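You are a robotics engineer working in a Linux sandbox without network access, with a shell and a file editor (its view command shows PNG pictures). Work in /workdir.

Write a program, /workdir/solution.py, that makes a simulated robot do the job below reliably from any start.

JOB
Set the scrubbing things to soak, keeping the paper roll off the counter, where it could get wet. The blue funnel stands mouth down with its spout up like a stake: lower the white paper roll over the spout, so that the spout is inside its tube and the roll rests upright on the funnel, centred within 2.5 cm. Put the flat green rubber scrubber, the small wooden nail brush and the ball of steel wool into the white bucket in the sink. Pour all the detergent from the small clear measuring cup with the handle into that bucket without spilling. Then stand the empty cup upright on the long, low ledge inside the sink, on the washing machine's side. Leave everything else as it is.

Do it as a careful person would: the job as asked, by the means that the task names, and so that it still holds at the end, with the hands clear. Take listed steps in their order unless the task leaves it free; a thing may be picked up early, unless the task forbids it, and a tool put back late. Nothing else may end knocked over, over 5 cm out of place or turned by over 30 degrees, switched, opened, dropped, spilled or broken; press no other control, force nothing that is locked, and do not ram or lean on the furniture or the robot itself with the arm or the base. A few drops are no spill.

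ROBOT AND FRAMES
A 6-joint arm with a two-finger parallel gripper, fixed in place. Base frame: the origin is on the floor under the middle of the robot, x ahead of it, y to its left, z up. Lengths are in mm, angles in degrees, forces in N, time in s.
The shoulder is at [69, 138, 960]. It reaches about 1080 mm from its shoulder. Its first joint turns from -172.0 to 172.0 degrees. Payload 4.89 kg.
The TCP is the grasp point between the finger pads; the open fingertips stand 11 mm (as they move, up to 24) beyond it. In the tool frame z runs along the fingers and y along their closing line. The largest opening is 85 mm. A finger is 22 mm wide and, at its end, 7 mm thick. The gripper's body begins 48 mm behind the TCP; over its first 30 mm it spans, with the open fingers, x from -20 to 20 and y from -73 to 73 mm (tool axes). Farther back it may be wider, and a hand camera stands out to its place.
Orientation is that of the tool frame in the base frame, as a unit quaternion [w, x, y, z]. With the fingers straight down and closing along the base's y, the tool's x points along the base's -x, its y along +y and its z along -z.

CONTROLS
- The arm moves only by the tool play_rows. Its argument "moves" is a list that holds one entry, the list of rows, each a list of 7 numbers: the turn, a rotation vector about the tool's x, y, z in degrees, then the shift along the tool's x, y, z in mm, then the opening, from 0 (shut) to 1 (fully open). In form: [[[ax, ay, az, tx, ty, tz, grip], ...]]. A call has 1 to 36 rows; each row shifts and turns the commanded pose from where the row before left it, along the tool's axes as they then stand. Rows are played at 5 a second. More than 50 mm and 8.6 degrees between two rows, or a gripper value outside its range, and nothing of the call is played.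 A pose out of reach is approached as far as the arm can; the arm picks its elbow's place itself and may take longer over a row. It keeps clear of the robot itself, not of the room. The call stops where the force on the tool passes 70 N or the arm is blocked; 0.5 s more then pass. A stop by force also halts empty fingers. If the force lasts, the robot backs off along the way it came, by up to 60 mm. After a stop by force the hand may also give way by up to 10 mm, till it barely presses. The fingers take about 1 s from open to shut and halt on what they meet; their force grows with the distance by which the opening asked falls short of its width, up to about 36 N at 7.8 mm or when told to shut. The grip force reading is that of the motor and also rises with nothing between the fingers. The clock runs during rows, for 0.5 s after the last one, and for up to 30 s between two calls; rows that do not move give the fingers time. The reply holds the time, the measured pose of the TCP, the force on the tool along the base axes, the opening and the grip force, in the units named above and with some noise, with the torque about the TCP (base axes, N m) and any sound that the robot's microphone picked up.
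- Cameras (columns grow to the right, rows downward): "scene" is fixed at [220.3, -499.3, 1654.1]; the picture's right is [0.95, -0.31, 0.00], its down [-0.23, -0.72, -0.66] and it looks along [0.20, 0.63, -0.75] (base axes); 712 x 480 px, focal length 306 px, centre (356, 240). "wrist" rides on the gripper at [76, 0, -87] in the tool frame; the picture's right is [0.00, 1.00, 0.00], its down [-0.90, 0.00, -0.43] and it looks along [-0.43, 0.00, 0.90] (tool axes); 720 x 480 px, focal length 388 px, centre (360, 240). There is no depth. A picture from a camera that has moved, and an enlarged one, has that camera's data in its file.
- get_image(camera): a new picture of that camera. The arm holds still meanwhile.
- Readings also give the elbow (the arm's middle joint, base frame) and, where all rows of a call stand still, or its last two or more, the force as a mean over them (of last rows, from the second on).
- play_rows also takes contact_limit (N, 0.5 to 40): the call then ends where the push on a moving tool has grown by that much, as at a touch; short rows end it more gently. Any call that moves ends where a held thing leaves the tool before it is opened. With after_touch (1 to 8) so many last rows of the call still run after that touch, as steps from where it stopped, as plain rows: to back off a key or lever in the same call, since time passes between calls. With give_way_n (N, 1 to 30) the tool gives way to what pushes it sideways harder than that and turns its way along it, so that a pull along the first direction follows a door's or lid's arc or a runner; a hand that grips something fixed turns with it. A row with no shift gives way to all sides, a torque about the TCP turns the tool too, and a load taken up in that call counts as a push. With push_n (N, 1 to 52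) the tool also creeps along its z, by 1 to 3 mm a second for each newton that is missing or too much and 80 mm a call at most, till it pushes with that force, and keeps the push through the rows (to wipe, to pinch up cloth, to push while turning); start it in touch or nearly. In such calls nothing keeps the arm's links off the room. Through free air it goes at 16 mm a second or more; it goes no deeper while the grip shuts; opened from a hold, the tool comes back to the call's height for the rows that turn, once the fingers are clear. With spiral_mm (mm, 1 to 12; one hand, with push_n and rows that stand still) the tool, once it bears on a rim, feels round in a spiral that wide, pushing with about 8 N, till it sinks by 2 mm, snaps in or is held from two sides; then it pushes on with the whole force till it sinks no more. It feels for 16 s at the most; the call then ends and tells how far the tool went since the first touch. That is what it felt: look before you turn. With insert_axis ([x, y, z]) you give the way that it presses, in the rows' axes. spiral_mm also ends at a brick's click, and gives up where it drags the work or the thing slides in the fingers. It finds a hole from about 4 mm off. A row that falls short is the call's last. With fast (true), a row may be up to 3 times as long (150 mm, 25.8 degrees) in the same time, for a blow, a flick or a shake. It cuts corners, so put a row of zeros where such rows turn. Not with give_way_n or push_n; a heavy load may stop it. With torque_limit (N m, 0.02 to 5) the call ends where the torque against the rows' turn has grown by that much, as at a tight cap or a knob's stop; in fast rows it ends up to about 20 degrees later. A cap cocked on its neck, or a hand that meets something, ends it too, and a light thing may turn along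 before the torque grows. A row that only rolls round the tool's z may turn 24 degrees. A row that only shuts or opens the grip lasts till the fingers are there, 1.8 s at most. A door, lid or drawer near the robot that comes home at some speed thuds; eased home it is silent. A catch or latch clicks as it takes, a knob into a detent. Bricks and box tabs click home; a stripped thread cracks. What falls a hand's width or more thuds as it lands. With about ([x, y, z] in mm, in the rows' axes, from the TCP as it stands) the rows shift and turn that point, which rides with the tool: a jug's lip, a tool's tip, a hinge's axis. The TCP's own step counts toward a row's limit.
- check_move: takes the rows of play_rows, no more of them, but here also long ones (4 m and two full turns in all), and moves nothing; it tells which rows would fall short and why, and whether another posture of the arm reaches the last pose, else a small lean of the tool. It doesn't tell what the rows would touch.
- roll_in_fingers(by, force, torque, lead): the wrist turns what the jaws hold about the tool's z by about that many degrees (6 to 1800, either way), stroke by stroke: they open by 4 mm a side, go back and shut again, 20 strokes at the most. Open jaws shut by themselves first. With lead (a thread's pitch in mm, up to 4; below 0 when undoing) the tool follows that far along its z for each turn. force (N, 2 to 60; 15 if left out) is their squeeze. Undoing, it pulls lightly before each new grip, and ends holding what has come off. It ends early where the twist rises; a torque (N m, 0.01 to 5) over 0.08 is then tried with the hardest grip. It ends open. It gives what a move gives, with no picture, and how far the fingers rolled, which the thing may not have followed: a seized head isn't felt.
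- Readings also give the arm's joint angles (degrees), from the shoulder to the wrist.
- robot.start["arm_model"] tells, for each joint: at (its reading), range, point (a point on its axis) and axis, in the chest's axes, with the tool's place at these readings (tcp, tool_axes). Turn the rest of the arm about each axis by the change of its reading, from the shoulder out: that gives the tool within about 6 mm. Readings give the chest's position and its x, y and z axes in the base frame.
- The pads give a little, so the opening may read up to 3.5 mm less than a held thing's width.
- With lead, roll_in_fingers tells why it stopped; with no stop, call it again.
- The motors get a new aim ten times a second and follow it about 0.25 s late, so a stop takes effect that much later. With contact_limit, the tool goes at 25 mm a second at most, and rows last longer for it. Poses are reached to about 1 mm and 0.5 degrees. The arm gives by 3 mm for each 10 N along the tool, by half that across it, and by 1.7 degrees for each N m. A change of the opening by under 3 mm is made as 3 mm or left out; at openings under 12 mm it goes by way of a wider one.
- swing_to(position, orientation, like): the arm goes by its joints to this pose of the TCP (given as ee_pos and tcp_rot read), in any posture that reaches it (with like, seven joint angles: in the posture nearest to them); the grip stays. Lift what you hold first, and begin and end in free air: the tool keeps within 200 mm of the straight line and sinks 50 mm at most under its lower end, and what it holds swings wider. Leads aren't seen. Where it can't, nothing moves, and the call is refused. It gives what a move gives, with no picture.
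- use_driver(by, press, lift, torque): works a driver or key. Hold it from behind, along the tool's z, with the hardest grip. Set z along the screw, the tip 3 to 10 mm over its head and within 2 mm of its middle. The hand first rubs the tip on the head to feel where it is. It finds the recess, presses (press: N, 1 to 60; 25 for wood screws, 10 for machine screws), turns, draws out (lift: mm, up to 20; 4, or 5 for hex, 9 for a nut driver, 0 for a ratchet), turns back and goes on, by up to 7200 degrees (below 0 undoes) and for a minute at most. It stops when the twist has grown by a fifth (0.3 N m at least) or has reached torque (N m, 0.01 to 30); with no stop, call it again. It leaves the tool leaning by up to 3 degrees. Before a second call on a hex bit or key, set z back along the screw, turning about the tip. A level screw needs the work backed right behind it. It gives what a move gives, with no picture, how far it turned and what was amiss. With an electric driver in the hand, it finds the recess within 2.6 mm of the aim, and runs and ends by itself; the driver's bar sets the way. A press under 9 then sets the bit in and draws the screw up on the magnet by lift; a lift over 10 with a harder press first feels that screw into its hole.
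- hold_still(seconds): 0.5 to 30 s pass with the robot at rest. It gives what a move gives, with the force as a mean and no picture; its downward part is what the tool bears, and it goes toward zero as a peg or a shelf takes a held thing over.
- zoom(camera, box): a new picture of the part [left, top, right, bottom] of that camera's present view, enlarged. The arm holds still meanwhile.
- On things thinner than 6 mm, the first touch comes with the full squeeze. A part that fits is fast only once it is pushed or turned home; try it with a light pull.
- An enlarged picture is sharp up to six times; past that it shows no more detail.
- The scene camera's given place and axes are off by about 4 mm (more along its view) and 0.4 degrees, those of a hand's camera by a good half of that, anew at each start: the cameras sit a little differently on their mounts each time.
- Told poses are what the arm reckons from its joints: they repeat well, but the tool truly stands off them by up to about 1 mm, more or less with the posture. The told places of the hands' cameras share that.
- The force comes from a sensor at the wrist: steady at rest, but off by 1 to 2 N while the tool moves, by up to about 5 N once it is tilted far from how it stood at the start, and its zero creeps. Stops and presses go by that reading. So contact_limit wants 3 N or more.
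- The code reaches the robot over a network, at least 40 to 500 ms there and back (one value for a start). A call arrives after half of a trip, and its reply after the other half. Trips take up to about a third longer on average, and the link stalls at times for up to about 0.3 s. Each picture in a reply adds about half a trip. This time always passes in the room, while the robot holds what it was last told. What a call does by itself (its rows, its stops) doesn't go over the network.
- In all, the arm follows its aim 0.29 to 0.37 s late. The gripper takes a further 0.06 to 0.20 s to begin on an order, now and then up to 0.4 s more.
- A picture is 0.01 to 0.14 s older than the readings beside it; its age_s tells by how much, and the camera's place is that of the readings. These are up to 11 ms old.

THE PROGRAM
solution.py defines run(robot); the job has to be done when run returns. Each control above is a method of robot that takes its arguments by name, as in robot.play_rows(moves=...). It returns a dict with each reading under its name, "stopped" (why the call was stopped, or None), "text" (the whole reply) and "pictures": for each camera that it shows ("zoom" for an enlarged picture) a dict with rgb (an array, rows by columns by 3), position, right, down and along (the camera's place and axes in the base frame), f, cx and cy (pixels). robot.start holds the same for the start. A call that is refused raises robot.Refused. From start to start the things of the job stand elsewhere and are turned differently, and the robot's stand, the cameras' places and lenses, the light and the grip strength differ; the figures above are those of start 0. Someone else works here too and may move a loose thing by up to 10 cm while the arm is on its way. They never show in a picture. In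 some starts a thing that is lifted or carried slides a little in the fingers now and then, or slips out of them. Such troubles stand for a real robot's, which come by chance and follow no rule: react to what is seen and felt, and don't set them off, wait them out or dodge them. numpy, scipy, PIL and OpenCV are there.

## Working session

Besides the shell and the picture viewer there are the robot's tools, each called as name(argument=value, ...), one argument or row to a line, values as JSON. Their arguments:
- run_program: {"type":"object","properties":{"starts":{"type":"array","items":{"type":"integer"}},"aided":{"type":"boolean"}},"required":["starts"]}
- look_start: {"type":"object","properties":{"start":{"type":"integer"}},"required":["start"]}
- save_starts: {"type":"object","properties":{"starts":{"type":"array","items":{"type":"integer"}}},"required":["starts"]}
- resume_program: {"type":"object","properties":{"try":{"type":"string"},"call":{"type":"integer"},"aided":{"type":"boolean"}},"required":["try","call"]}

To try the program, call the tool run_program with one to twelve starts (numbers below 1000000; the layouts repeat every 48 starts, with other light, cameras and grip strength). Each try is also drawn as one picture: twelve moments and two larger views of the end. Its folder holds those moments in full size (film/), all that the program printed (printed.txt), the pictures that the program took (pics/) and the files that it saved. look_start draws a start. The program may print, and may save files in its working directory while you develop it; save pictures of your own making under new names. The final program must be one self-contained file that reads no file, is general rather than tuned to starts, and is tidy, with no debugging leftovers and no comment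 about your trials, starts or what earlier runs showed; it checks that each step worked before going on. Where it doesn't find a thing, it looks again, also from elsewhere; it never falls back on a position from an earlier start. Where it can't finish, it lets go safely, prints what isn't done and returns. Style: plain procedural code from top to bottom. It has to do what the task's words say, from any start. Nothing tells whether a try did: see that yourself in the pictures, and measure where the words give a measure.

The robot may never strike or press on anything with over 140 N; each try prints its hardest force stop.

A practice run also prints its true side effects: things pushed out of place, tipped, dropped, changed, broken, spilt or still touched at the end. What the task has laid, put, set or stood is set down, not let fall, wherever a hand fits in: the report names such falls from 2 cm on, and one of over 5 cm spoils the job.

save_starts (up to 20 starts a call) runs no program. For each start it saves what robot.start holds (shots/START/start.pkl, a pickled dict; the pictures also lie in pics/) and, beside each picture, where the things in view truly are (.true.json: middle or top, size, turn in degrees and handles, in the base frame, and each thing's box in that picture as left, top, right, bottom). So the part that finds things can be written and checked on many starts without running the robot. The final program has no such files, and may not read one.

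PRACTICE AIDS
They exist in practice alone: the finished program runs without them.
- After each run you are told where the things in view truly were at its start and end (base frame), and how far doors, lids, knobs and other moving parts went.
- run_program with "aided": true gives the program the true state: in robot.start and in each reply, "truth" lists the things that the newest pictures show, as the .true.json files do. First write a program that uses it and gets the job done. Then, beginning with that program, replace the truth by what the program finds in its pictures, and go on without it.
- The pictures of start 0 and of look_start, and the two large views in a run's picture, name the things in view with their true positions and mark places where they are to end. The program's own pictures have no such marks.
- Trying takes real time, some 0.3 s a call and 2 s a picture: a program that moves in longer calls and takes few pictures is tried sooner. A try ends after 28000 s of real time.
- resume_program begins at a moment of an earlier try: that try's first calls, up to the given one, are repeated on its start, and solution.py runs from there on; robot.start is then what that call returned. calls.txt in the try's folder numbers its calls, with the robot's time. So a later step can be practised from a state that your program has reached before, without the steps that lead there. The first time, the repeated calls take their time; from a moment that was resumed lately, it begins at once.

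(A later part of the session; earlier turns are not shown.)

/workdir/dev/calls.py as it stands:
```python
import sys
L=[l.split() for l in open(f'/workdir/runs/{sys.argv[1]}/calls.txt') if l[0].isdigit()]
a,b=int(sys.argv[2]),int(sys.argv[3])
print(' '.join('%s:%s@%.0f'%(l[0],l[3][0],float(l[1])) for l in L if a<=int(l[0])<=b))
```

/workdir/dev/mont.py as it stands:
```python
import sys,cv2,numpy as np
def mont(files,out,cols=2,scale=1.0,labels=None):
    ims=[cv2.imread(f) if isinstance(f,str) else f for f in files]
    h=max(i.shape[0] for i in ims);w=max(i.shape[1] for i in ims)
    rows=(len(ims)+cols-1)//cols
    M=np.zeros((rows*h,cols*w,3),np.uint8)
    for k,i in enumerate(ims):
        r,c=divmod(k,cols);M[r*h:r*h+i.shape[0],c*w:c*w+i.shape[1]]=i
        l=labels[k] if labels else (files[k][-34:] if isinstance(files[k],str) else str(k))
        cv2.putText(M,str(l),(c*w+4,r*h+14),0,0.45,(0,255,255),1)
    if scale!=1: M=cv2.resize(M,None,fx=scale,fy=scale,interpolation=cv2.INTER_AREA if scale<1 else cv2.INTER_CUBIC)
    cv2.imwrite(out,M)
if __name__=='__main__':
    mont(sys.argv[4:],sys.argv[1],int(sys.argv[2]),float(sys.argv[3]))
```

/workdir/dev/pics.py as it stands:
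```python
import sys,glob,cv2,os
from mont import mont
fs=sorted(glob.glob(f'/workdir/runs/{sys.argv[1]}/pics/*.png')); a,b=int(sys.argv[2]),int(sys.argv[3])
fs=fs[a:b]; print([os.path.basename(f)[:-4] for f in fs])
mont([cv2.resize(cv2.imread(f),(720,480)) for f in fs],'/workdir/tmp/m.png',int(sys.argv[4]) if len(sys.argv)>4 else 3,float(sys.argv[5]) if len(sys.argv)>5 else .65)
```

View /workdir/tmp/m.png

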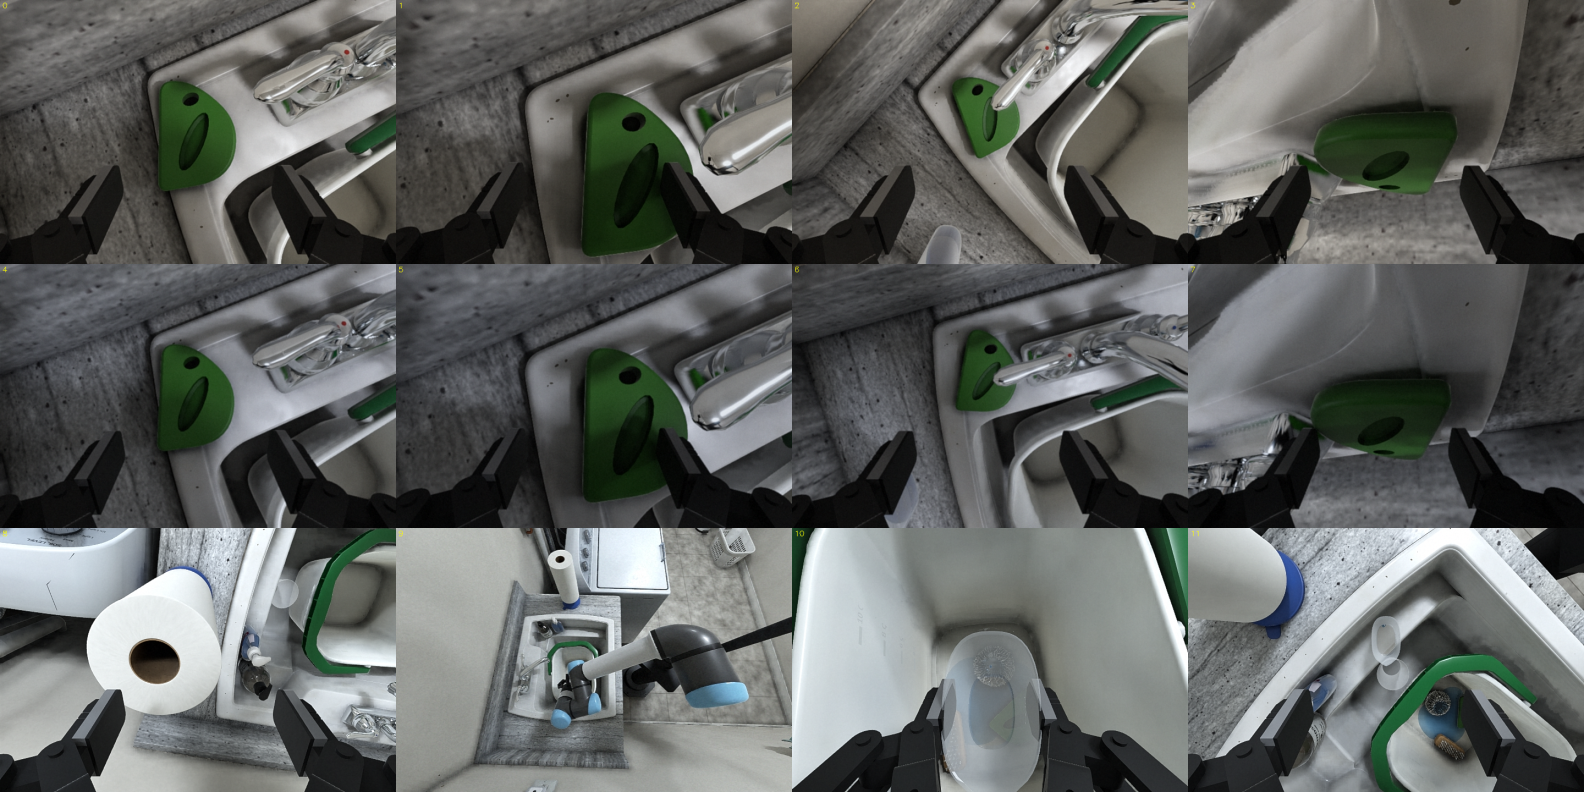

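run_program(
  starts=[36,37,38,39,40,41,42,43,44,45,46,47],
)

```text
start 36: the program ran to its end; ended at 380 s after 146 calls; force stops 0; side effects: none; picture: runs/056_start36/film.png
truly, at the start (base frame, mm): kitchen roll middle [643.0, 31.0, 1029.0], turned 127.0 degrees; funnel middle [737.0, 170.0, 976.0], turned 127.0 degrees; silicone scrubber middle [488.0, 834.0, 935.0], turned -45.0 degrees; bucket middle [460.0, 501.0, 751.0], turned -39.0 degrees; nail brush middle [109.0, 584.0, 931.0], turned -17.0 degrees; steel scourer middle [167.0, 665.0, 931.0], turned 152.0 degrees; measuring cup middle [357.0, 875.0, 957.0], turned -101.0 degrees; sink ledge top [642.0, 277.0, 828.0], turned -45.0 degrees
truly, at the end (base frame, mm): funnel middle [741.0, 168.0, 976.0], turned 127.0 degrees; silicone scrubber middle [403.0, 499.0, 633.0], turned -164.0 degrees; bucket middle [460.0, 501.0, 751.0], turned -39.0 degrees; nail brush middle [407.0, 559.0, 653.0], turned -42.0 degrees; steel scourer middle [481.0, 483.0, 643.0], turned -9.0 degrees; measuring cup middle [632.0, 292.0, 871.0], turned 76.0 degrees; sink ledge top [642.0, 277.0, 828.0], turned -45.0 degrees; swivel spout middle [585.0, 638.0, 1019.0], turned to 35.5 degrees (shut -35.0, open 60.0); bucket handle middle [566.0, 415.0, 886.0], turned to -0.0 degrees (shut 0.0, open 164.0); night light middle [201.0, 809.0, 1216.0], turned 45.0 degrees; cold tap handle middle [637.0, 673.0, 969.0], turned to 0.0 degrees (shut 0.0, open 80.0)
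truly, parts that move: hand soap pump slides from 0 (shut) to 9 (open) mm: -0 at the start, -0 to -0 on the way, -0 at the end; castile soap pump slides from 0 (shut) to 9 (open) mm: -0 at the start, -0 to -0 on the way, -0 at the end; swivel spout turns from -35 (shut) to 60 (open) degrees: 35.5 at the start, 35.5 to 35.5 on the way, 35.5 at the end; cold tap handle turns from 0 (shut) to 80 (open) degrees: 0 at the start, 0 to 0 on the way, 0 at the end; bucket handle turns from 0 (shut) to 164 (open) degrees: -0 at the start, -0 to -0 on the way, -0 at the end; hot tap handle turns from 0 (shut) to 80 (open) degrees: 0 at the start, 0 to 0 on the way, 0 at the end; soil level dial turns from 0 (shut) to 114 (open) degrees: 76 at the start, 76 to 76 on the way, 76 at the end; wash temperature dial turns from 0 (shut) to 114 (open) degrees: 76 at the start, 76 to 76 on the way, 76 at the end

start 37: the program ran to its end; ended at 422 s after 165 calls; force stops 0; side effects: none; picture: runs/056_start37/film.png
truly, at the start (base frame, mm): kitchen roll middle [432.0, -422.0, 1029.0], turned 3.0 degrees; funnel middle [745.0, -412.0, 976.0], turned 7.0 degrees; silicone scrubber middle [885.0, 244.0, 935.0], turned -90.0 degrees; bucket middle [631.0, 29.0, 751.0], turned -84.0 degrees; nail brush middle [413.0, 389.0, 931.0], turned -163.0 degrees; steel scourer middle [540.0, 346.0, 931.0], turned -12.0 degrees; measuring cup middle [748.0, 394.0, 957.0], turned -144.0 degrees; sink ledge top [600.0, -258.0, 828.0], turned -90.0 degrees
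truly, at the end (base frame, mm): kitchen roll middle [736.0, -418.0, 1085.0], turned 7.0 degrees; funnel middle [746.0, -415.0, 976.0], turned 6.0 degrees; silicone scrubber middle [595.0, 114.0, 633.0], turned 12.0 degrees; bucket middle [631.0, 29.0, 751.0], turned -84.0 degrees; nail brush middle [601.0, 9.0, 643.0], turned 73.0 degrees; steel scourer middle [644.0, 99.0, 655.0], turned -106.0 degrees; measuring cup middle [602.0, -249.0, 871.0], turned 53.0 degrees; sink ledge top [600.0, -258.0, 828.0], turned -90.0 degrees; swivel spout middle [814.0, 37.0, 1019.0], turned to 35.5 degrees (shut -35.0, open 60.0); bucket handle middle [645.0, -106.0, 886.0], turned to -0.0 degrees (shut 0.0, open 164.0); cold tap handle middle [877.0, 25.0, 969.0], turned to 0.0 degrees (shut 0.0, open 80.0); hand soap pump middle [753.0, -265.0, 976.0], slid to -0.0 (shut 0.0, open 9.0)
truly, parts that move: hand soap pump slides from 0 (shut) to 9 (open) mm: -0 at the start, -0 to -0 on the way, -0 at the end; castile soap pump slides from 0 (shut) to 9 (open) mm: -0 at the start, -0 to -0 on the way, -0 at the end; swivel spout turns from -35 (shut) to 60 (open) degrees: 35.5 at the start, 35.5 to 35.5 on the way, 35.5 at the end; cold tap handle turns from 0 (shut) to 80 (open) degrees: 0 at the start, 0 to 0 on the way, 0 at the end; hot tap handle turns from 0 (shut) to 80 (open) degrees: 0 at the start, 0 to 0 on the way, 0 at the end; bucket handle turns from 0 (shut) to 164 (open) degrees: -0 at the start, -0 to -0 on the way, -0 at the end; soil level dial turns from 0 (shut) to 114 (open) degrees: 76 at the start, 76 to 76 on the way, 76 at the end; wash temperature dial turns from 0 (shut) to 114 (open) degrees: 76 at the start, 76 to 76 on the way, 76 at the end

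start 38: the program ran to its end; ended at 344 s after 144 calls; force stops 0; side effects: none; picture: runs/056_start38/film.png
truly, at the start (base frame, mm): kitchen roll middle [440.0, -341.0, 1029.0], turned 18.0 degrees; funnel middle [706.0, -329.0, 976.0], turned -88.0 degrees; silicone scrubber middle [885.0, 344.0, 935.0], turned -90.0 degrees; bucket middle [653.0, 152.0, 751.0], turned -84.0 degrees; nail brush middle [413.0, 406.0, 931.0], turned 35.0 degrees; steel scourer middle [577.0, 434.0, 931.0], turned 130.0 degrees; measuring cup middle [701.0, 467.0, 957.0], turned -116.0 degrees; sink ledge top [600.0, -158.0, 828.0], turned -90.0 degrees; night light middle [664.0, 530.0, 1216.0], turned 0.0 degrees
truly, at the end (base frame, mm): kitchen roll middle [706.0, -320.0, 1085.0], turned 32.0 degrees; funnel middle [706.0, -328.0, 976.0], turned -88.0 degrees; silicone scrubber middle [608.0, 192.0, 633.0], turned 157.0 degrees; bucket middle [653.0, 152.0, 751.0], turned -84.0 degrees; nail brush middle [718.0, 223.0, 643.0], turned 91.0 degrees; steel scourer middle [666.0, 145.0, 643.0], turned 90.0 degrees; measuring cup middle [601.0, -144.0, 871.0], turned 29.0 degrees; sink ledge top [600.0, -158.0, 828.0], turned -90.0 degrees; swivel spout middle [814.0, 137.0, 1019.0], turned to 35.5 degrees (shut -35.0, open 60.0); bucket handle middle [667.0, 17.0, 886.0], turned to -0.0 degrees (shut 0.0, open 164.0); cold tap handle middle [877.0, 125.0, 969.0], turned to 0.0 degrees (shut 0.0, open 80.0); hand soap pump middle [775.0, -142.0, 976.0], slid to -0.0 (shut 0.0, open 9.0)
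truly, parts that move: hand soap pump slides from 0 (shut) to 9 (open) mm: -0 at the start, -0 to -0 on the way, -0 at the end; castile soap pump slides from 0 (shut) to 9 (open) mm: -0 at the start, -0 to -0 on the way, -0 at the end; swivel spout turns from -35 (shut) to 60 (open) degrees: 35.5 at the start, 35.5 to 35.5 on the way, 35.5 at the end; cold tap handle turns from 0 (shut) to 80 (open) degrees: 0 at the start, 0 to 0 on the way, 0 at the end; hot tap handle turns from 0 (shut) to 80 (open) degrees: 0 at the start, 0 to 0 on the way, 0 at the end; bucket handle turns from 0 (shut) to 164 (open) degrees: -0 at the start, -0 to -0 on the way, -0 at the end; soil level dial turns from 0 (shut) to 114 (open) degrees: 76 at the start, 76 to 76 on the way, 76 at the end; wash temperature dial turns from 0 (shut) to 114 (open) degrees: 76 at the start, 76 to 76 on the way, 76 at the end

start 39: the program ran to its end; ended at 576 s after 222 calls; force stops 0; side effects: none; picture: runs/056_start39/film.png
truly, at the start (base frame, mm): kitchen roll middle [471.0, -351.0, 1029.0], turned 113.0 degrees; funnel middle [686.0, -368.0, 976.0], turned -5.0 degrees; silicone scrubber middle [835.0, 294.0, 935.0], turned -90.0 degrees; bucket middle [603.0, 94.0, 751.0], turned -84.0 degrees; nail brush middle [352.0, 440.0, 931.0], turned -29.0 degrees; steel scourer middle [507.0, 408.0, 931.0], turned -159.0 degrees; measuring cup middle [639.0, 425.0, 957.0], turned 130.0 degrees; sink ledge top [550.0, -208.0, 828.0], turned -90.0 degrees
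truly, at the end (base frame, mm): kitchen roll middle [675.0, -373.0, 1085.0], turned 115.0 degrees; funnel middle [686.0, -369.0, 976.0], turned -5.0 degrees; silicone scrubber middle [562.0, 66.0, 633.0], turned 157.0 degrees; bucket middle [603.0, 94.0, 751.0], turned -84.0 degrees; nail brush middle [573.0, 177.0, 643.0], turned 140.0 degrees; steel scourer middle [606.0, 65.0, 655.0], turned -36.0 degrees; measuring cup middle [551.0, -194.0, 871.0], turned -150.0 degrees; sink ledge top [550.0, -208.0, 828.0], turned -90.0 degrees; swivel spout middle [764.0, 87.0, 1019.0], turned to 35.5 degrees (shut -35.0, open 60.0); bucket handle middle [617.0, -41.0, 886.0], turned to -0.0 degrees (shut 0.0, open 164.0); night light middle [614.0, 480.0, 1216.0], turned 0.0 degrees; cold tap handle middle [827.0, 75.0, 969.0], turned to 0.0 degrees (shut 0.0, open 80.0)
truly, parts that move: hand soap pump slides from 0 (shut) to 9 (open) mm: -0 at the start, -0 to -0 on the way, -0 at the end; castile soap pump slides from 0 (shut) to 9 (open) mm: -0 at the start, -0 to -0 on the way, -0 at the end; swivel spout turns from -35 (shut) to 60 (open) degrees: 35.5 at the start, 35.5 to 35.5 on the way, 35.5 at the end; cold tap handle turns from 0 (shut) to 80 (open) degrees: 0 at the start, 0 to 0 on the way, 0 at the end; hot tap handle turns from 0 (shut) to 80 (open) degrees: 0 at the start, 0 to 0 on the way, 0 at the end; bucket handle turns from 0 (shut) to 164 (open) degrees: -0 at the start, -0 to -0 on the way, -0 at the end; soil level dial turns from 0 (shut) to 114 (open) degrees: 76 at the start, 76 to 76 on the way, 76 at the end; wash temperature dial turns from 0 (shut) to 114 (open) degrees: 76 at the start, 76 to 76 on the way, 76 at the end
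trouble: the brush slipped out of the fingers
trouble: the hand cannot be set on the brush
trouble: the brush slipped out of the fingers

start 40: the program ran to its end; ended at 559 s after 198 calls; force stops 0; side effects: none; picture: runs/056_start40/film.png
truly, at the start (base frame, mm): kitchen roll middle [672.0, -461.0, 1029.0], turned 134.0 degrees; funnel middle [825.0, -459.0, 976.0], turned -91.0 degrees; silicone scrubber middle [984.0, 194.0, 935.0], turned -90.0 degrees; bucket middle [731.0, -21.0, 751.0], turned -84.0 degrees; nail brush middle [514.0, 350.0, 931.0], turned -162.0 degrees; steel scourer middle [702.0, 275.0, 931.0], turned -120.0 degrees; measuring cup middle [857.0, 299.0, 957.0], turned 140.0 degrees; sink ledge top [700.0, -308.0, 828.0], turned -90.0 degrees
truly, at the end (base frame, mm): kitchen roll middle [823.0, -451.0, 1085.0], turned 84.0 degrees; funnel middle [828.0, -463.0, 976.0], turned -92.0 degrees; silicone scrubber middle [705.0, 21.0, 633.0], turned 142.0 degrees; bucket middle [731.0, -21.0, 751.0], turned -84.0 degrees; nail brush middle [703.0, 62.0, 656.0], turned -45.0 degrees; steel scourer middle [707.0, -42.0, 643.0], turned 14.0 degrees; measuring cup middle [702.0, -298.0, 871.0], turned -135.0 degrees; sink ledge top [700.0, -308.0, 828.0], turned -90.0 degrees; swivel spout middle [914.0, -12.0, 1019.0], turned to 35.5 degrees (shut -35.0, open 60.0); bucket handle middle [745.0, -156.0, 886.0], turned to -0.0 degrees (shut 0.0, open 164.0); night light middle [764.0, 380.0, 1216.0], turned 0.0 degrees; cold tap handle middle [977.0, -25.0, 969.0], turned to 0.0 degrees (shut 0.0, open 80.0); hand soap pump middle [853.0, -315.0, 976.0], slid to -0.0 (shut 0.0, open 9.0)
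truly, parts that move: hand soap pump slides from 0 (shut) to 9 (open) mm: -0 at the start, -0 to -0 on the way, -0 at the end; swivel spout turns from -35 (shut) to 60 (open) degrees: 35.5 at the start, 35.5 to 35.5 on the way, 35.5 at the end; cold tap handle turns from 0 (shut) to 80 (open) degrees: 0 at the start, 0 to 0 on the way, 0 at the end; bucket handle turns from 0 (shut) to 164 (open) degrees: -0 at the start, -0 to -0 on the way, -0 at the end; hot tap handle turns from 0 (shut) to 80 (open) degrees: 0 at the start, 0 to 0 on the way, 0 at the end; castile soap pump slides from 0 (shut) to 9 (open) mm: -0 at the start, -0 to -0 on the way, -0 at the end; soil level dial turns from 0 (shut) to 114 (open) degrees: 76 at the start, 76 to 76 on the way, 76 at the end; wash temperature dial turns from 0 (shut) to 114 (open) degrees: 76 at the start, 76 to 76 on the way, 76 at the end
trouble: the roll slipped out of the fingers

start 41: the program ran to its end; ended at 389 s after 177 calls; force stops 0; side effects: measuring cup tipped; spilled 26 ml or g; something was spilt; picture: runs/056_start41/film.png
truly, at the start (base frame, mm): kitchen roll middle [77.0, -639.0, 1029.0], turned 125.0 degrees; funnel middle [212.0, -778.0, 976.0], turned -5.0 degrees; silicone scrubber middle [798.0, -453.0, 935.0], turned -135.0 degrees; bucket middle [482.0, -441.0, 751.0], turned -129.0 degrees; nail brush middle [561.0, -26.0, 931.0], turned 95.0 degrees; steel scourer middle [634.0, -113.0, 931.0], turned 71.0 degrees; measuring cup middle [752.0, -235.0, 957.0], turned 68.0 degrees; sink ledge top [242.0, -607.0, 828.0], turned -135.0 degrees; swivel spout middle [603.0, -549.0, 1019.0], turned to 35.5 degrees (shut -35.0, open 60.0)
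truly, at the end (base frame, mm): kitchen roll middle [202.0, -778.0, 1085.0], turned -66.0 degrees; funnel middle [209.0, -783.0, 976.0], turned -6.0 degrees; silicone scrubber middle [485.0, -389.0, 633.0], turned 99.0 degrees; bucket middle [482.0, -441.0, 751.0], turned -129.0 degrees; nail brush middle [493.0, -356.0, 656.0], turned 126.0 degrees; steel scourer middle [447.0, -438.0, 644.0], turned -58.0 degrees; measuring cup middle [743.0, -262.0, 936.0], turned 98.0 degrees; sink ledge top [242.0, -607.0, 828.0], turned -135.0 degrees; swivel spout middle [603.0, -549.0, 1019.0], turned to 35.5 degrees (shut -35.0, open 60.0); bucket handle middle [396.0, -547.0, 886.0], turned to -0.0 degrees (shut 0.0, open 164.0); cold tap handle middle [638.0, -602.0, 969.0], turned to 0.0 degrees (shut 0.0, open 80.0)
truly, parts that move: swivel spout turns from -35 (shut) to 60 (open) degrees: 35.5 at the start, 35.5 to 35.5 on the way, 35.5 at the end; hand soap pump slides from 0 (shut) to 9 (open) mm: -0 at the start, -0 to -0 on the way, -0 at the end; castile soap pump slides from 0 (shut) to 9 (open) mm: -0 at the start, -0 to -0 on the way, -0 at the end; cold tap handle turns from 0 (shut) to 80 (open) degrees: 0 at the start, 0 to 0 on the way, 0 at the end; bucket handle turns from 0 (shut) to 164 (open) degrees: -0 at the start, -0 to -0 on the way, -0 at the end; hot tap handle turns from 0 (shut) to 80 (open) degrees: 0 at the start, 0 to 0 on the way, 0 at the end; soil level dial turns from 0 (shut) to 114 (open) degrees: 76 at the start, 76 to 76 on the way, 76 at the end; wash temperature dial turns from 0 (shut) to 114 (open) degrees: 76 at the start, 76 to 76 on the way, 76 at the end
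trouble: the cup slipped out of the fingers
trouble: no clear way
trouble: no clear way
trouble: no clear way
not done: pouring the detergent into the bucket
trouble: the emptied cup is not in the hand
not done: standing the empty cup on the ledge

start 42: the program ran to its end; ended at 419 s after 183 calls; force stops 0; side effects: none; picture: runs/056_start42/film.png
truly, at the start (base frame, mm): kitchen roll middle [20.0, -619.0, 1029.0], turned 123.0 degrees; funnel middle [308.0, -929.0, 976.0], turned -55.0 degrees; silicone scrubber middle [834.0, -488.0, 935.0], turned -135.0 degrees; bucket middle [504.0, -462.0, 751.0], turned -129.0 degrees; nail brush middle [580.0, -73.0, 931.0], turned -66.0 degrees; steel scourer middle [746.0, -225.0, 931.0], turned 42.0 degrees; measuring cup middle [885.0, -370.0, 957.0], turned -35.0 degrees; sink ledge top [277.0, -642.0, 828.0], turned -135.0 degrees
truly, at the end (base frame, mm): kitchen roll middle [298.0, -918.0, 1085.0], turned -145.0 degrees; funnel middle [310.0, -929.0, 976.0], turned -55.0 degrees; silicone scrubber middle [505.0, -410.0, 633.0], turned 100.0 degrees; bucket middle [504.0, -462.0, 751.0], turned -129.0 degrees; nail brush middle [509.0, -375.0, 656.0], turned -73.0 degrees; steel scourer middle [464.0, -460.0, 643.0], turned -25.0 degrees; measuring cup middle [287.0, -636.0, 871.0], turned -176.0 degrees; sink ledge top [277.0, -642.0, 828.0], turned -135.0 degrees; swivel spout middle [638.0, -585.0, 1019.0], turned to 35.5 degrees (shut -35.0, open 60.0); bucket handle middle [418.0, -568.0, 886.0], turned to -0.0 degrees (shut 0.0, open 164.0); night light middle [809.0, -201.0, 1216.0], turned -45.0 degrees; cold tap handle middle [673.0, -637.0, 969.0], turned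 to 0.0 degrees (shut 0.0, open 80.0); outlet test button middle [817.0, -191.0, 1168.0], slid to -0.0 (shut 0.0, open 2.0); hand soap pump middle [382.0, -756.0, 976.0], slid to -0.0 (shut 0.0, open 9.0)
truly, parts that move: hand soap pump slides from 0 (shut) to 9 (open) mm: -0 at the start, -0 to -0 on the way, -0 at the end; castile soap pump slides from 0 (shut) to 9 (open) mm: -0 at the start, -0 to -0 on the way, -0 at the end; swivel spout turns from -35 (shut) to 60 (open) degrees: 35.5 at the start, 35.5 to 35.5 on the way, 35.5 at the end; cold tap handle turns from 0 (shut) to 80 (open) degrees: 0 at the start, 0 to 0 on the way, 0 at the end; bucket handle turns from 0 (shut) to 164 (open) degrees: -0 at the start, -0 to -0 on the way, -0 at the end; hot tap handle turns from 0 (shut) to 80 (open) degrees: 0 at the start, 0 to 0 on the way, 0 at the end; outlet test button slides from 0 (shut) to 2 (open) mm: -0 at the start, -0 to -0 on the way, -0 at the end; soil level dial turns from 0 (shut) to 114 (open) degrees: 76 at the start, 76 to 76 on the way, 76 at the end

start 43: the program ran to its end; ended at 375 s after 150 calls; force stops 0; side effects: none; picture: runs/056_start43/film.png
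truly, at the start (base frame, mm): kitchen roll middle [711.0, 118.0, 1029.0], turned 34.0 degrees; funnel middle [909.0, 358.0, 976.0], turned 110.0 degrees; silicone scrubber middle [488.0, 834.0, 935.0], turned -45.0 degrees; bucket middle [476.0, 518.0, 751.0], turned -39.0 degrees; nail brush middle [80.0, 569.0, 931.0], turned -152.0 degrees; steel scourer middle [147.0, 676.0, 931.0], turned 41.0 degrees; measuring cup middle [297.0, 781.0, 957.0], turned 109.0 degrees; sink ledge top [642.0, 277.0, 828.0], turned -45.0 degrees
truly, at the end (base frame, mm): kitchen roll middle [909.0, 343.0, 1086.0], turned 27.0 degrees; funnel middle [912.0, 355.0, 976.0], turned 110.0 degrees; silicone scrubber middle [414.0, 515.0, 633.0], turned -160.0 degrees; bucket middle [476.0, 518.0, 751.0], turned -39.0 degrees; nail brush middle [456.0, 545.0, 643.0], turned 82.0 degrees; steel scourer middle [384.0, 539.0, 657.0], turned 72.0 degrees; measuring cup middle [636.0, 288.0, 871.0], turned -89.0 degrees; sink ledge top [642.0, 277.0, 828.0], turned -45.0 degrees; swivel spout middle [584.0, 638.0, 1019.0], turned to 35.5 degrees (shut -35.0, open 60.0); bucket handle middle [582.0, 432.0, 886.0], turned to -0.0 degrees (shut 0.0, open 164.0); cold tap handle middle [637.0, 673.0, 969.0], turned to 0.0 degrees (shut 0.0, open 80.0)
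truly, parts that move: hand soap pump slides from 0 (shut) to 9 (open) mm: -0 at the start, -0 to -0 on the way, -0 at the end; castile soap pump slides from 0 (shut) to 9 (open) mm: -0 at the start, -0 to -0 on the way, -0 at the end; swivel spout turns from -35 (shut) to 60 (open) degrees: 35.5 at the start, 35.5 to 35.5 on the way, 35.5 at the end; cold tap handle turns from 0 (shut) to 80 (open) degrees: 0 at the start, 0 to 0 on the way, 0 at the end; bucket handle turns from 0 (shut) to 164 (open) degrees: -0 at the start, -0 to -0 on the way, -0 at the end; hot tap handle turns from 0 (shut) to 80 (open) degrees: 0 at the start, 0 to 0 on the way, 0 at the end; soil level dial turns from 0 (shut) to 114 (open) degrees: 76 at the start, 76 to 76 on the way, 76 at the end; wash temperature dial turns from 0 (shut) to 114 (open) degrees: 76 at the start, 76 to 76 on the way, 76 at the end

start 44: the program ran to its end; ended at 426 s after 179 calls; force stops 0; side effects: none; picture: runs/056_start44/film.png
truly, at the start (base frame, mm): kitchen roll middle [595.0, 52.0, 1029.0], turned -25.0 degrees; funnel middle [909.0, 414.0, 976.0], turned 169.0 degrees; silicone scrubber middle [453.0, 869.0, 935.0], turned -45.0 degrees; bucket middle [423.0, 571.0, 751.0], turned -39.0 degrees; nail brush middle [36.0, 653.0, 931.0], turned 89.0 degrees; steel scourer middle [190.0, 793.0, 931.0], turned 150.0 degrees; measuring cup middle [325.0, 919.0, 957.0], turned 13.0 degrees; sink ledge top [607.0, 313.0, 828.0], turned -45.0 degrees
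truly, at the end (base frame, mm): kitchen roll middle [925.0, 409.0, 1086.0], turned -21.0 degrees; funnel middle [918.0, 410.0, 976.0], turned 169.0 degrees; silicone scrubber middle [412.0, 526.0, 633.0], turned -158.0 degrees; bucket middle [423.0, 571.0, 751.0], turned -39.0 degrees; nail brush middle [329.0, 592.0, 643.0], turned 98.0 degrees; steel scourer middle [402.0, 606.0, 643.0], turned -1.0 degrees; measuring cup middle [595.0, 320.0, 871.0], turned 175.0 degrees; sink ledge top [607.0, 313.0, 828.0], turned -45.0 degrees; swivel spout middle [549.0, 673.0, 1019.0], turned to 35.5 degrees (shut -35.0, open 60.0); bucket handle middle [529.0, 485.0, 886.0], turned to -0.0 degrees (shut 0.0, open 164.0); night light middle [165.0, 844.0, 1216.0], turned 45.0 degrees; cold tap handle middle [602.0, 708.0, 969.0], turned to 0.0 degrees (shut 0.0, open 80.0); hand soap pump middle [718.0, 449.0, 976.0], slid to -0.0 (shut 0.0, open 9.0)
truly, parts that move: hand soap pump slides from 0 (shut) to 9 (open) mm: -0 at the start, -0 to -0 on the way, -0 at the end; castile soap pump slides from 0 (shut) to 9 (open) mm: -0 at the start, -0 to -0 on the way, -0 at the end; swivel spout turns from -35 (shut) to 60 (open) degrees: 35.5 at the start, 35.5 to 35.5 on the way, 35.5 at the end; cold tap handle turns from 0 (shut) to 80 (open) degrees: 0 at the start, 0 to 0 on the way, 0 at the end; bucket handle turns from 0 (shut) to 164 (open) degrees: -0 at the start, -0 to -0 on the way, -0 at the end; hot tap handle turns from 0 (shut) to 80 (open) degrees: 0 at the start, 0 to 0 on the way, 0 at the end; soil level dial turns from 0 (shut) to 114 (open) degrees: 76 at the start, 76 to 76 on the way, 76 at the end; wash temperature dial turns from 0 (shut) to 114 (open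) degrees: 76 at the start, 76 to 76 on the way, 76 at the end

start 45: the program ran to its end; ended at 409 s after 163 calls; force stops 0; side effects: none; picture: runs/056_start45/film.png
truly, at the start (base frame, mm): kitchen roll middle [83.0, -576.0, 1029.0], turned 49.0 degrees; funnel middle [324.0, -773.0, 976.0], turned 121.0 degrees; silicone scrubber middle [869.0, -382.0, 935.0], turned -135.0 degrees; bucket middle [560.0, -363.0, 751.0], turned -129.0 degrees; nail brush middle [617.0, 56.0, 931.0], turned -164.0 degrees; steel scourer middle [693.0, -42.0, 931.0], turned 95.0 degrees; measuring cup middle [972.0, -305.0, 957.0], turned -35.0 degrees; sink ledge top [313.0, -536.0, 828.0], turned -135.0 degrees; swivel spout middle [673.0, -479.0, 1019.0], turned to 35.5 degrees (shut -35.0, open 60.0); bucket handle middle [474.0, -469.0, 886.0], turned to -0.0 degrees (shut 0.0, open 164.0)
truly, at the end (base frame, mm): kitchen roll middle [330.0, -779.0, 1086.0], turned -173.0 degrees; funnel middle [327.0, -775.0, 976.0], turned 122.0 degrees; silicone scrubber middle [514.0, -353.0, 633.0], turned 111.0 degrees; bucket middle [560.0, -363.0, 751.0], turned -129.0 degrees; nail brush middle [596.0, -283.0, 643.0], turned -85.0 degrees; steel scourer middle [540.0, -386.0, 655.0], turned -50.0 degrees; measuring cup middle [316.0, -530.0, 871.0], turned -90.0 degrees; sink ledge top [313.0, -536.0, 828.0], turned -135.0 degrees; swivel spout middle [673.0, -479.0, 1019.0], turned to 35.5 degrees (shut -35.0, open 60.0); bucket handle middle [474.0, -469.0, 886.0], turned to -0.0 degrees (shut 0.0, open 164.0); night light middle [844.0, -95.0, 1216.0], turned -45.0 degrees; cold tap handle middle [708.0, -531.0, 969.0], turned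 to 0.0 degrees (shut 0.0, open 80.0)
truly, parts that move: swivel spout turns from -35 (shut) to 60 (open) degrees: 35.5 at the start, 35.5 to 35.5 on the way, 35.5 at the end; bucket handle turns from 0 (shut) to 164 (open) degrees: -0 at the start, -0 to -0 on the way, -0 at the end; hand soap pump slides from 0 (shut) to 9 (open) mm: -0 at the start, -0 to -0 on the way, -0 at the end; castile soap pump slides from 0 (shut) to 9 (open) mm: -0 at the start, -0 to -0 on the way, -0 at the end; cold tap handle turns from 0 (shut) to 80 (open) degrees: 0 at the start, 0 to 0 on the way, 0 at the end; hot tap handle turns from 0 (shut) to 80 (open) degrees: 0 at the start, 0 to 0 on the way, 0 at the end; soil level dial turns from 0 (shut) to 114 (open) degrees: 76 at the start, 76 to 76 on the way, 76 at the end; wash temperature dial turns from 0 (shut) to 114 (open) degrees: 76 at the start, 76 to 76 on the way, 76 at the end

start 46: the program ran to its end; ended at 395 s after 145 calls; force stops 0; side effects: none; picture: runs/056_start46/film.png
truly, at the start (base frame, mm): kitchen roll middle [485.0, -377.0, 1029.0], turned -117.0 degrees; funnel middle [697.0, -424.0, 976.0], turned -12.0 degrees; silicone scrubber middle [934.0, 244.0, 935.0], turned -90.0 degrees; bucket middle [683.0, 29.0, 751.0], turned -84.0 degrees; nail brush middle [515.0, 362.0, 931.0], turned -31.0 degrees; steel scourer middle [683.0, 331.0, 931.0], turned -78.0 degrees; measuring cup middle [880.0, 351.0, 957.0], turned 26.0 degrees; sink ledge top [650.0, -258.0, 828.0], turned -90.0 degrees
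truly, at the end (base frame, mm): kitchen roll middle [690.0, -421.0, 1085.0], turned 168.0 degrees; funnel middle [700.0, -423.0, 976.0], turned -12.0 degrees; silicone scrubber middle [626.0, 66.0, 633.0], turned 105.0 degrees; bucket middle [681.0, 29.0, 751.0], turned -84.0 degrees; nail brush middle [666.0, 122.0, 643.0], turned -35.0 degrees; steel scourer middle [662.0, 3.0, 643.0], turned -75.0 degrees; measuring cup middle [653.0, -250.0, 871.0], turned -131.0 degrees; sink ledge top [650.0, -258.0, 828.0], turned -90.0 degrees; swivel spout middle [864.0, 38.0, 1019.0], turned to 35.5 degrees (shut -35.0, open 60.0); bucket handle middle [696.0, -106.0, 886.0], turned to -0.0 degrees (shut 0.0, open 164.0); cold tap handle middle [927.0, 25.0, 969.0], turned to 0.0 degrees (shut 0.0, open 80.0); hand soap pump middle [805.0, -265.0, 976.0], slid to -0.0 (shut 0.0, open 9.0)
truly, parts that move: hand soap pump slides from 0 (shut) to 9 (open) mm: -0 at the start, -0 to -0 on the way, -0 at the end; castile soap pump slides from 0 (shut) to 9 (open) mm: -0 at the start, -0 to -0 on the way, -0 at the end; swivel spout turns from -35 (shut) to 60 (open) degrees: 35.5 at the start, 35.5 to 35.5 on the way, 35.5 at the end; cold tap handle turns from 0 (shut) to 80 (open) degrees: 0 at the start, 0 to 0 on the way, 0 at the end; bucket handle turns from 0 (shut) to 164 (open) degrees: -0 at the start, -0 to -0 on the way, -0 at the end; hot tap handle turns from 0 (shut) to 80 (open) degrees: 0 at the start, 0 to 0 on the way, 0 at the end; soil level dial turns from 0 (shut) to 114 (open) degrees: 76 at the start, 76 to 76 on the way, 76 at the end; wash temperature dial turns from 0 (shut) to 114 (open) degrees: 76 at the start, 76 to 76 on the way, 76 at the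 end

start 47: the program ran to its end; ended at 403 s after 159 calls; force stops 0; side effects: none; picture: runs/056_start47/film.png
truly, at the start (base frame, mm): kitchen roll middle [432.0, -345.0, 1029.0], turned 100.0 degrees; funnel middle [615.0, -377.0, 976.0], turned -84.0 degrees; silicone scrubber middle [885.0, 294.0, 935.0], turned -90.0 degrees; bucket middle [653.0, 97.0, 751.0], turned -84.0 degrees; nail brush middle [472.0, 425.0, 931.0], turned 25.0 degrees; steel scourer middle [599.0, 382.0, 931.0], turned 102.0 degrees; measuring cup middle [792.0, 405.0, 957.0], turned -164.0 degrees; sink ledge top [600.0, -208.0, 828.0], turned -90.0 degrees
truly, at the end (base frame, mm): kitchen roll middle [615.0, -371.0, 1085.0], turned 96.0 degrees; funnel middle [615.0, -377.0, 976.0], turned -83.0 degrees; silicone scrubber middle [609.0, 69.0, 633.0], turned 158.0 degrees; bucket middle [653.0, 97.0, 751.0], turned -84.0 degrees; nail brush middle [608.0, 180.0, 643.0], turned 141.0 degrees; steel scourer middle [701.0, 105.0, 643.0], turned 66.0 degrees; measuring cup middle [604.0, -193.0, 871.0], turned 31.0 degrees; sink ledge top [600.0, -208.0, 828.0], turned -90.0 degrees; swivel spout middle [814.0, 87.0, 1019.0], turned to 35.5 degrees (shut -35.0, open 60.0); bucket handle middle [667.0, -38.0, 886.0], turned to -0.0 degrees (shut 0.0, open 164.0); cold tap handle middle [877.0, 75.0, 969.0], turned to 0.0 degrees (shut 0.0, open 80.0); hand soap pump middle [775.0, -197.0, 976.0], slid to -0.0 (shut 0.0, open 9.0)
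truly, parts that move: hand soap pump slides from 0 (shut) to 9 (open) mm: -0 at the start, -0 to -0 on the way, -0 at the end; castile soap pump slides from 0 (shut) to 9 (open) mm: -0 at the start, -0 to -0 on the way, -0 at the end; swivel spout turns from -35 (shut) to 60 (open) degrees: 35.5 at the start, 35.5 to 35.5 on the way, 35.5 at the end; cold tap handle turns from 0 (shut) to 80 (open) degrees: 0 at the start, 0 to 0 on the way, 0 at the end; hot tap handle turns from 0 (shut) to 80 (open) degrees: 0 at the start, 0 to 0 on the way, 0 at the end; bucket handle turns from 0 (shut) to 164 (open) degrees: -0 at the start, -0 to -0 on the way, -0 at the end; soil level dial turns from 0 (shut) to 114 (open) degrees: 76 at the start, 76 to 76 on the way, 76 at the end; wash temperature dial turns from 0 (shut) to 114 (open) degrees: 76 at the start, 76 to 76 on the way, 76 at the end
```

```bash
cd /workdir && cp solution.py keep/solution_056.py && cp -r src keep/src_056
cd dev; python3 calls.py 056_start41 130 177; ls ../runs/056_start41/pics/*.png | xargs -n1 basename | sed 's/.png//' | awk '{printf "%d:%s ", NR-1, $0}'; ls ../runs/056_start41 ../runs/056_start41/film
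```

```text
130:p@306 131:c@306 132:p@308 133:g@308 134:c@310 135:p@312 136:g@312 137:c@314 138:p@316 139:g@316 140:c@318 141:p@321 142:g@321 143:c@323 144:p@327 145:g@327 146:c@329 147:p@332 148:g@333 149:c@334 150:p@338 151:g@338 152:c@340 153:p@343 154:g@343 155:p@346 156:p@348 157:c@348 158:p@352 159:g@352 160:c@354 161:p@355 162:g@355 163:c@357 164:p@359 165:g@359 166:c@363 167:p@367 168:g@368 169:p@370 170:p@373 171:c@373 172:p@377 173:g@377 174:p@379 175:p@382 176:c@382 177:p@389
0:000_scene 1:000_wrist 2:003_wrist 3:007_wrist 4:011_wrist 5:012_scene 6:015_wrist 7:019_wrist 8:024_wrist 9:032_wrist 10:038_scene 11:039_wrist 12:051_wrist 13:055_wrist 14:059_wrist 15:064_wrist 16:071_scene 17:082_wrist 18:086_wrist 19:090_wrist 20:095_wrist 21:101_scene 22:112_wrist 23:115_wrist 24:119_wrist 25:123_wrist 26:129_scene 27:139_wrist 28:143_wrist 29:146_wrist 30:151_wrist 31:163_wrist 32:166_wrist 33:170_wrist 34:173_wrist 35:176_wrist 36:179_wrist 37:183_wrist 38:186_wrist 39:192_wrist 40:195_wrist 41:198_wrist 42:201_wrist 43:207_wrist ../runs/056_start41:
calls.txt
film
film.png
pics
printed.txt
solution.py

../runs/056_start41/film:
00_0s.png
01_25s.png
02_48s.png
03_73s.png
04_99s.png
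05_122s.png
06_151s.png
07_180s.png
08_219s.png
09_267s.png
10_316s.png
11_389s.png
```

```bash
cd /workdir/dev && python3 calls.py 056_start41 110 134; python3 pics.py 056_start41 28 34 3 0.7
```

```text
110:c@260 111:p@262 112:g@262 113:c@264 114:p@267 115:g@267 116:c@278 117:p@281 118:g@281 119:p@284 120:p@286 121:p@289 122:g@289 123:p@292 124:p@294 125:c@296 126:p@299 127:h@300 128:p@301 129:p@304 130:p@306 131:c@306 132:p@308 133:g@308 134:c@310
['143_wrist', '146_wrist', '151_wrist', '163_wrist', '166_wrist', '170_wrist']
```

View /workdir/tmp/m.png

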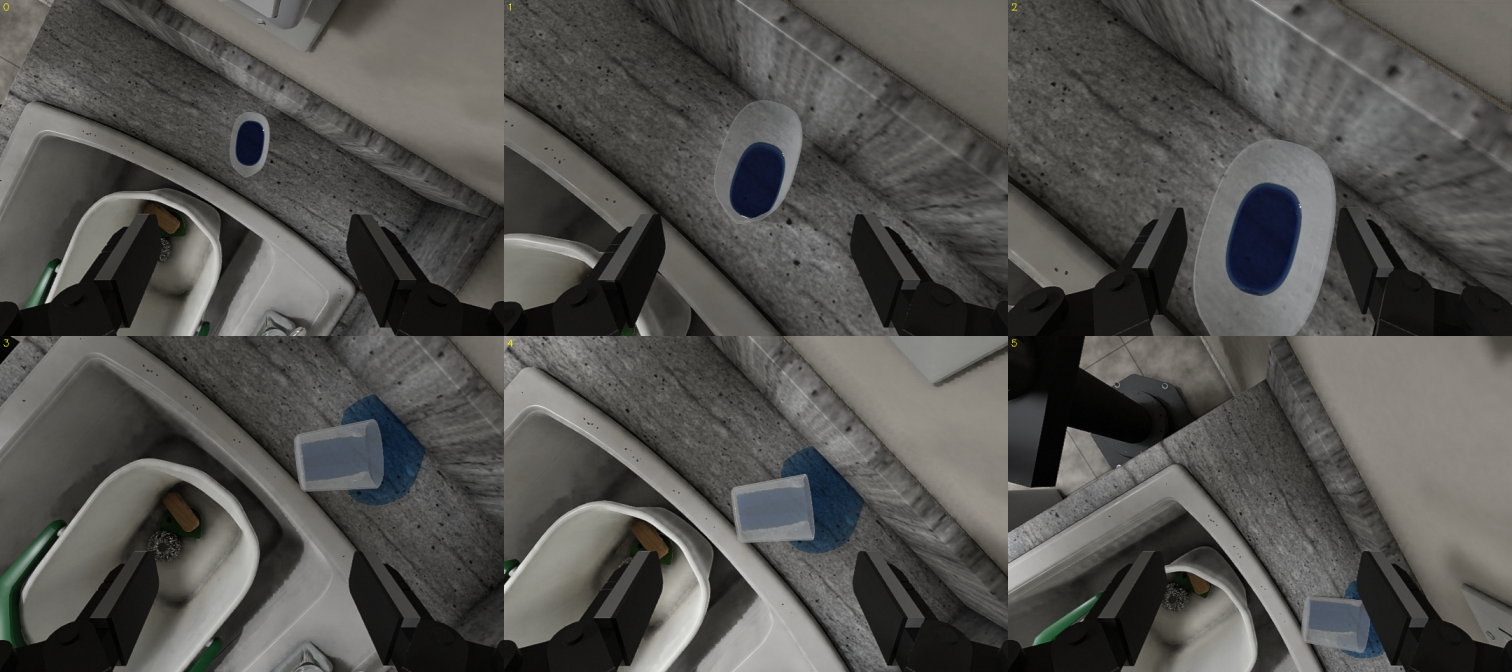

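```bash
cd /workdir && cat > solution.py <<'EOF'
def run(robot):
    s = robot.start
    print(s["text"][:900])
    for k in range(2):
        r = robot.get_image(camera="wrist")
        print([ (t) for t in r.get("truth", []) if "cup" in str(t)[:60]], r["gripper_width"], r["grasp_force"])
EOF
```

```text
(no output)
```

resume_program(
  try="056_start41",
  call=126,
  aided=true,
)

```text
start 41: the program crashed; ended at 299 s after 1 calls; force stops 0; side effects: measuring cup tipped; spilled 26 ml or g; something was spilt; picture: runs/057_start41/film.png
truly, at the start (base frame, mm): kitchen roll middle [77.0, -639.0, 1029.0], turned 125.0 degrees; funnel middle [212.0, -778.0, 976.0], turned -5.0 degrees; silicone scrubber middle [798.0, -453.0, 935.0], turned -135.0 degrees; bucket middle [482.0, -441.0, 751.0], turned -129.0 degrees; nail brush middle [561.0, -26.0, 931.0], turned 95.0 degrees; steel scourer middle [634.0, -113.0, 931.0], turned 71.0 degrees; measuring cup middle [752.0, -235.0, 957.0], turned 68.0 degrees; sink ledge top [242.0, -607.0, 828.0], turned -135.0 degrees; swivel spout middle [603.0, -549.0, 1019.0], turned to 35.5 degrees (shut -35.0, open 60.0)
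truly, at the end (base frame, mm): kitchen roll middle [202.0, -778.0, 1085.0], turned -66.0 degrees; funnel middle [209.0, -783.0, 976.0], turned -6.0 degrees; silicone scrubber middle [485.0, -389.0, 633.0], turned 99.0 degrees; bucket middle [482.0, -441.0, 751.0], turned -129.0 degrees; nail brush middle [493.0, -356.0, 656.0], turned 126.0 degrees; steel scourer middle [447.0, -438.0, 644.0], turned -58.0 degrees; measuring cup middle [743.0, -262.0, 936.0], turned 98.0 degrees; sink ledge top [242.0, -607.0, 828.0], turned -135.0 degrees; hot tap handle middle [717.0, -522.0, 969.0], turned to 0.0 degrees (shut 0.0, open 80.0); swivel spout middle [603.0, -549.0, 1019.0], turned to 35.5 degrees (shut -35.0, open 60.0); cold tap handle middle [638.0, -602.0, 969.0], turned to 0.0 degrees (shut 0.0, open 80.0); bucket handle middle [396.0, -547.0, 886.0], turned to -0.0 degrees (shut 0.0, open 164.0)
truly, parts that move: swivel spout turns from -35 (shut) to 60 (open) degrees: 35.5 at the start, 35.5 to 35.5 on the way, 35.5 at the end; hand soap pump slides from 0 (shut) to 9 (open) mm: -0 at the start, -0 to -0 on the way, -0 at the end; castile soap pump slides from 0 (shut) to 9 (open) mm: -0 at the start, -0 to -0 on the way, -0 at the end; cold tap handle turns from 0 (shut) to 80 (open) degrees: 0 at the start, 0 to 0 on the way, 0 at the end; bucket handle turns from 0 (shut) to 164 (open) degrees: -0 at the start, -0 to -0 on the way, -0 at the end; hot tap handle turns from 0 (shut) to 80 (open) degrees: 0 at the start, 0 to 0 on the way, 0 at the end; soil level dial turns from 0 (shut) to 114 (open) degrees: 76 at the start, 76 to 76 on the way, 76 at the end; wash temperature dial turns from 0 (shut) to 114 (open) degrees: 76 at the start, 76 to 76 on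 the way, 76 at the end
time_s: 298.7
ee_pos: [648.0, -264.8, 1058.0]
tcp_rot: [-0.118, 0.724, 0.667, 0.126]
force: [-0.8, 0.0, 0.0]
wrist_torque: [-0.02, -0.08, -0.04]
gripper_width: 4.4
grasp_force: 0.6
joint angles: [-42.2, 24.5, 0.0, 71.3, 83.2, 74.4, 50.8]
elbow: [194.9, -113.0, 1347.1]
joints allow a turn about the tool's z of: [120.0, -220.0]
chest position: [0.0, -0.0, 959.8]
chest axes: [[1.0, 0.0, -0.0001], [0.0, 1.0, 0.0], [0.0001, 0.0, 1.0]]
stopped in row 7: the held thing left the tool; the commanded pose is now the measured one
Traceback (most recent call last):
  File "solution.py", line 6, in run
    print([ (t) for t in r.get("truth", []) if "cup" in str(t)[:60]], r["gripper_width"], r["grasp_force"])
                                                                      ~^^^^^^^^^^^^^^^^^
KeyError: 'gripper_width'
```

```bash
cd /workdir && cat > solution.py <<'EOF'
def run(robot):
    s = robot.start
    print(s["text"][:420])
    for cam in ("wrist", "scene"):
        r = robot.get_image(camera=cam)
        print([t for t in r.get("truth", []) if "cup" in str(t)[:60]])
EOF
```

```text
(no output)
```

resume_program(
  try="056_start41",
  call=124,
  aided=true,
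)

```text
start 41: the program ran to its end; ended at 295 s after 2 calls; force stops 0; side effects: measuring cup is still touched; picture: runs/058_start41/film.png
truly, at the start (base frame, mm): kitchen roll middle [77.0, -639.0, 1029.0], turned 125.0 degrees; funnel middle [212.0, -778.0, 976.0], turned -5.0 degrees; silicone scrubber middle [798.0, -453.0, 935.0], turned -135.0 degrees; bucket middle [482.0, -441.0, 751.0], turned -129.0 degrees; nail brush middle [561.0, -26.0, 931.0], turned 95.0 degrees; steel scourer middle [634.0, -113.0, 931.0], turned 71.0 degrees; measuring cup middle [752.0, -235.0, 957.0], turned 68.0 degrees; sink ledge top [242.0, -607.0, 828.0], turned -135.0 degrees; swivel spout middle [603.0, -549.0, 1019.0], turned to 35.5 degrees (shut -35.0, open 60.0)
truly, at the end (base frame, mm): kitchen roll middle [202.0, -778.0, 1085.0], turned -66.0 degrees; funnel middle [209.0, -783.0, 976.0], turned -6.0 degrees; silicone scrubber middle [485.0, -389.0, 633.0], turned 99.0 degrees; bucket middle [482.0, -441.0, 751.0], turned -129.0 degrees; nail brush middle [493.0, -356.0, 656.0], turned 126.0 degrees; steel scourer middle [447.0, -438.0, 644.0], turned -58.0 degrees; measuring cup middle [750.0, -236.0, 990.0], turned 78.0 degrees; sink ledge top [242.0, -607.0, 828.0], turned -135.0 degrees; hot tap handle middle [717.0, -522.0, 969.0], turned to 0.0 degrees (shut 0.0, open 80.0); swivel spout middle [603.0, -549.0, 1019.0], turned to 35.5 degrees (shut -35.0, open 60.0); cold tap handle middle [638.0, -602.0, 969.0], turned to 0.0 degrees (shut 0.0, open 80.0)
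truly, parts that move: swivel spout turns from -35 (shut) to 60 (open) degrees: 35.5 at the start, 35.5 to 35.5 on the way, 35.5 at the end; hand soap pump slides from 0 (shut) to 9 (open) mm: -0 at the start, -0 to -0 on the way, -0 at the end; castile soap pump slides from 0 (shut) to 9 (open) mm: -0 at the start, -0 to -0 on the way, -0 at the end; cold tap handle turns from 0 (shut) to 80 (open) degrees: 0 at the start, 0 to 0 on the way, 0 at the end; bucket handle turns from 0 (shut) to 164 (open) degrees: -0 at the start, -0 to -0 on the way, -0 at the end; hot tap handle turns from 0 (shut) to 80 (open) degrees: 0 at the start, 0 to 0 on the way, 0 at the end; soil level dial turns from 0 (shut) to 114 (open) degrees: 76 at the start, 76 to 76 on the way, 76 at the end; wash temperature dial turns from 0 (shut) to 114 (open) degrees: 76 at the start, 76 to 76 on the way, 76 at the end
time_s: 294.5
ee_pos: [750.4, -240.0, 1045.8]
tcp_rot: [-0.229, 0.7, 0.627, 0.254]
force: [-2.6, 0.0, -0.7]
wrist_torque: [-0.03, -0.27, -0.26]
gripper_width: 46.2
grasp_force: 21.3
joint angles: [-40.2, 42.4, 0.0, 47.6, 64.9, 57.8, 48.8]
elbow: [282.9, -180.0, 1274.1]
joints allow a turn about the tool's z of: [120.0, -220.0]
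chest position: [0.0, -0.0, 959.8]
chest axes: [[1.0, 0.0, 0.0], [0.0, 1.0, 0.0], [0.0, 0.0
[{'name': 'measuring cup', 'centre': [750.0, -236.0, 990.0], 'size': [73.0, 45.0, 86.0], 'yaw': 78.0, 'tilt': 1, 'foot_top_z': [946.0, 1033.0]}]
[{'name': 'measuring cup', 'centre': [750.0, -236.0, 990.0], 'size': [73.0, 45.0, 86.0], 'yaw': 78.0, 'tilt': 1, 'foot_top_z': [946.0, 1033.0]}]
```

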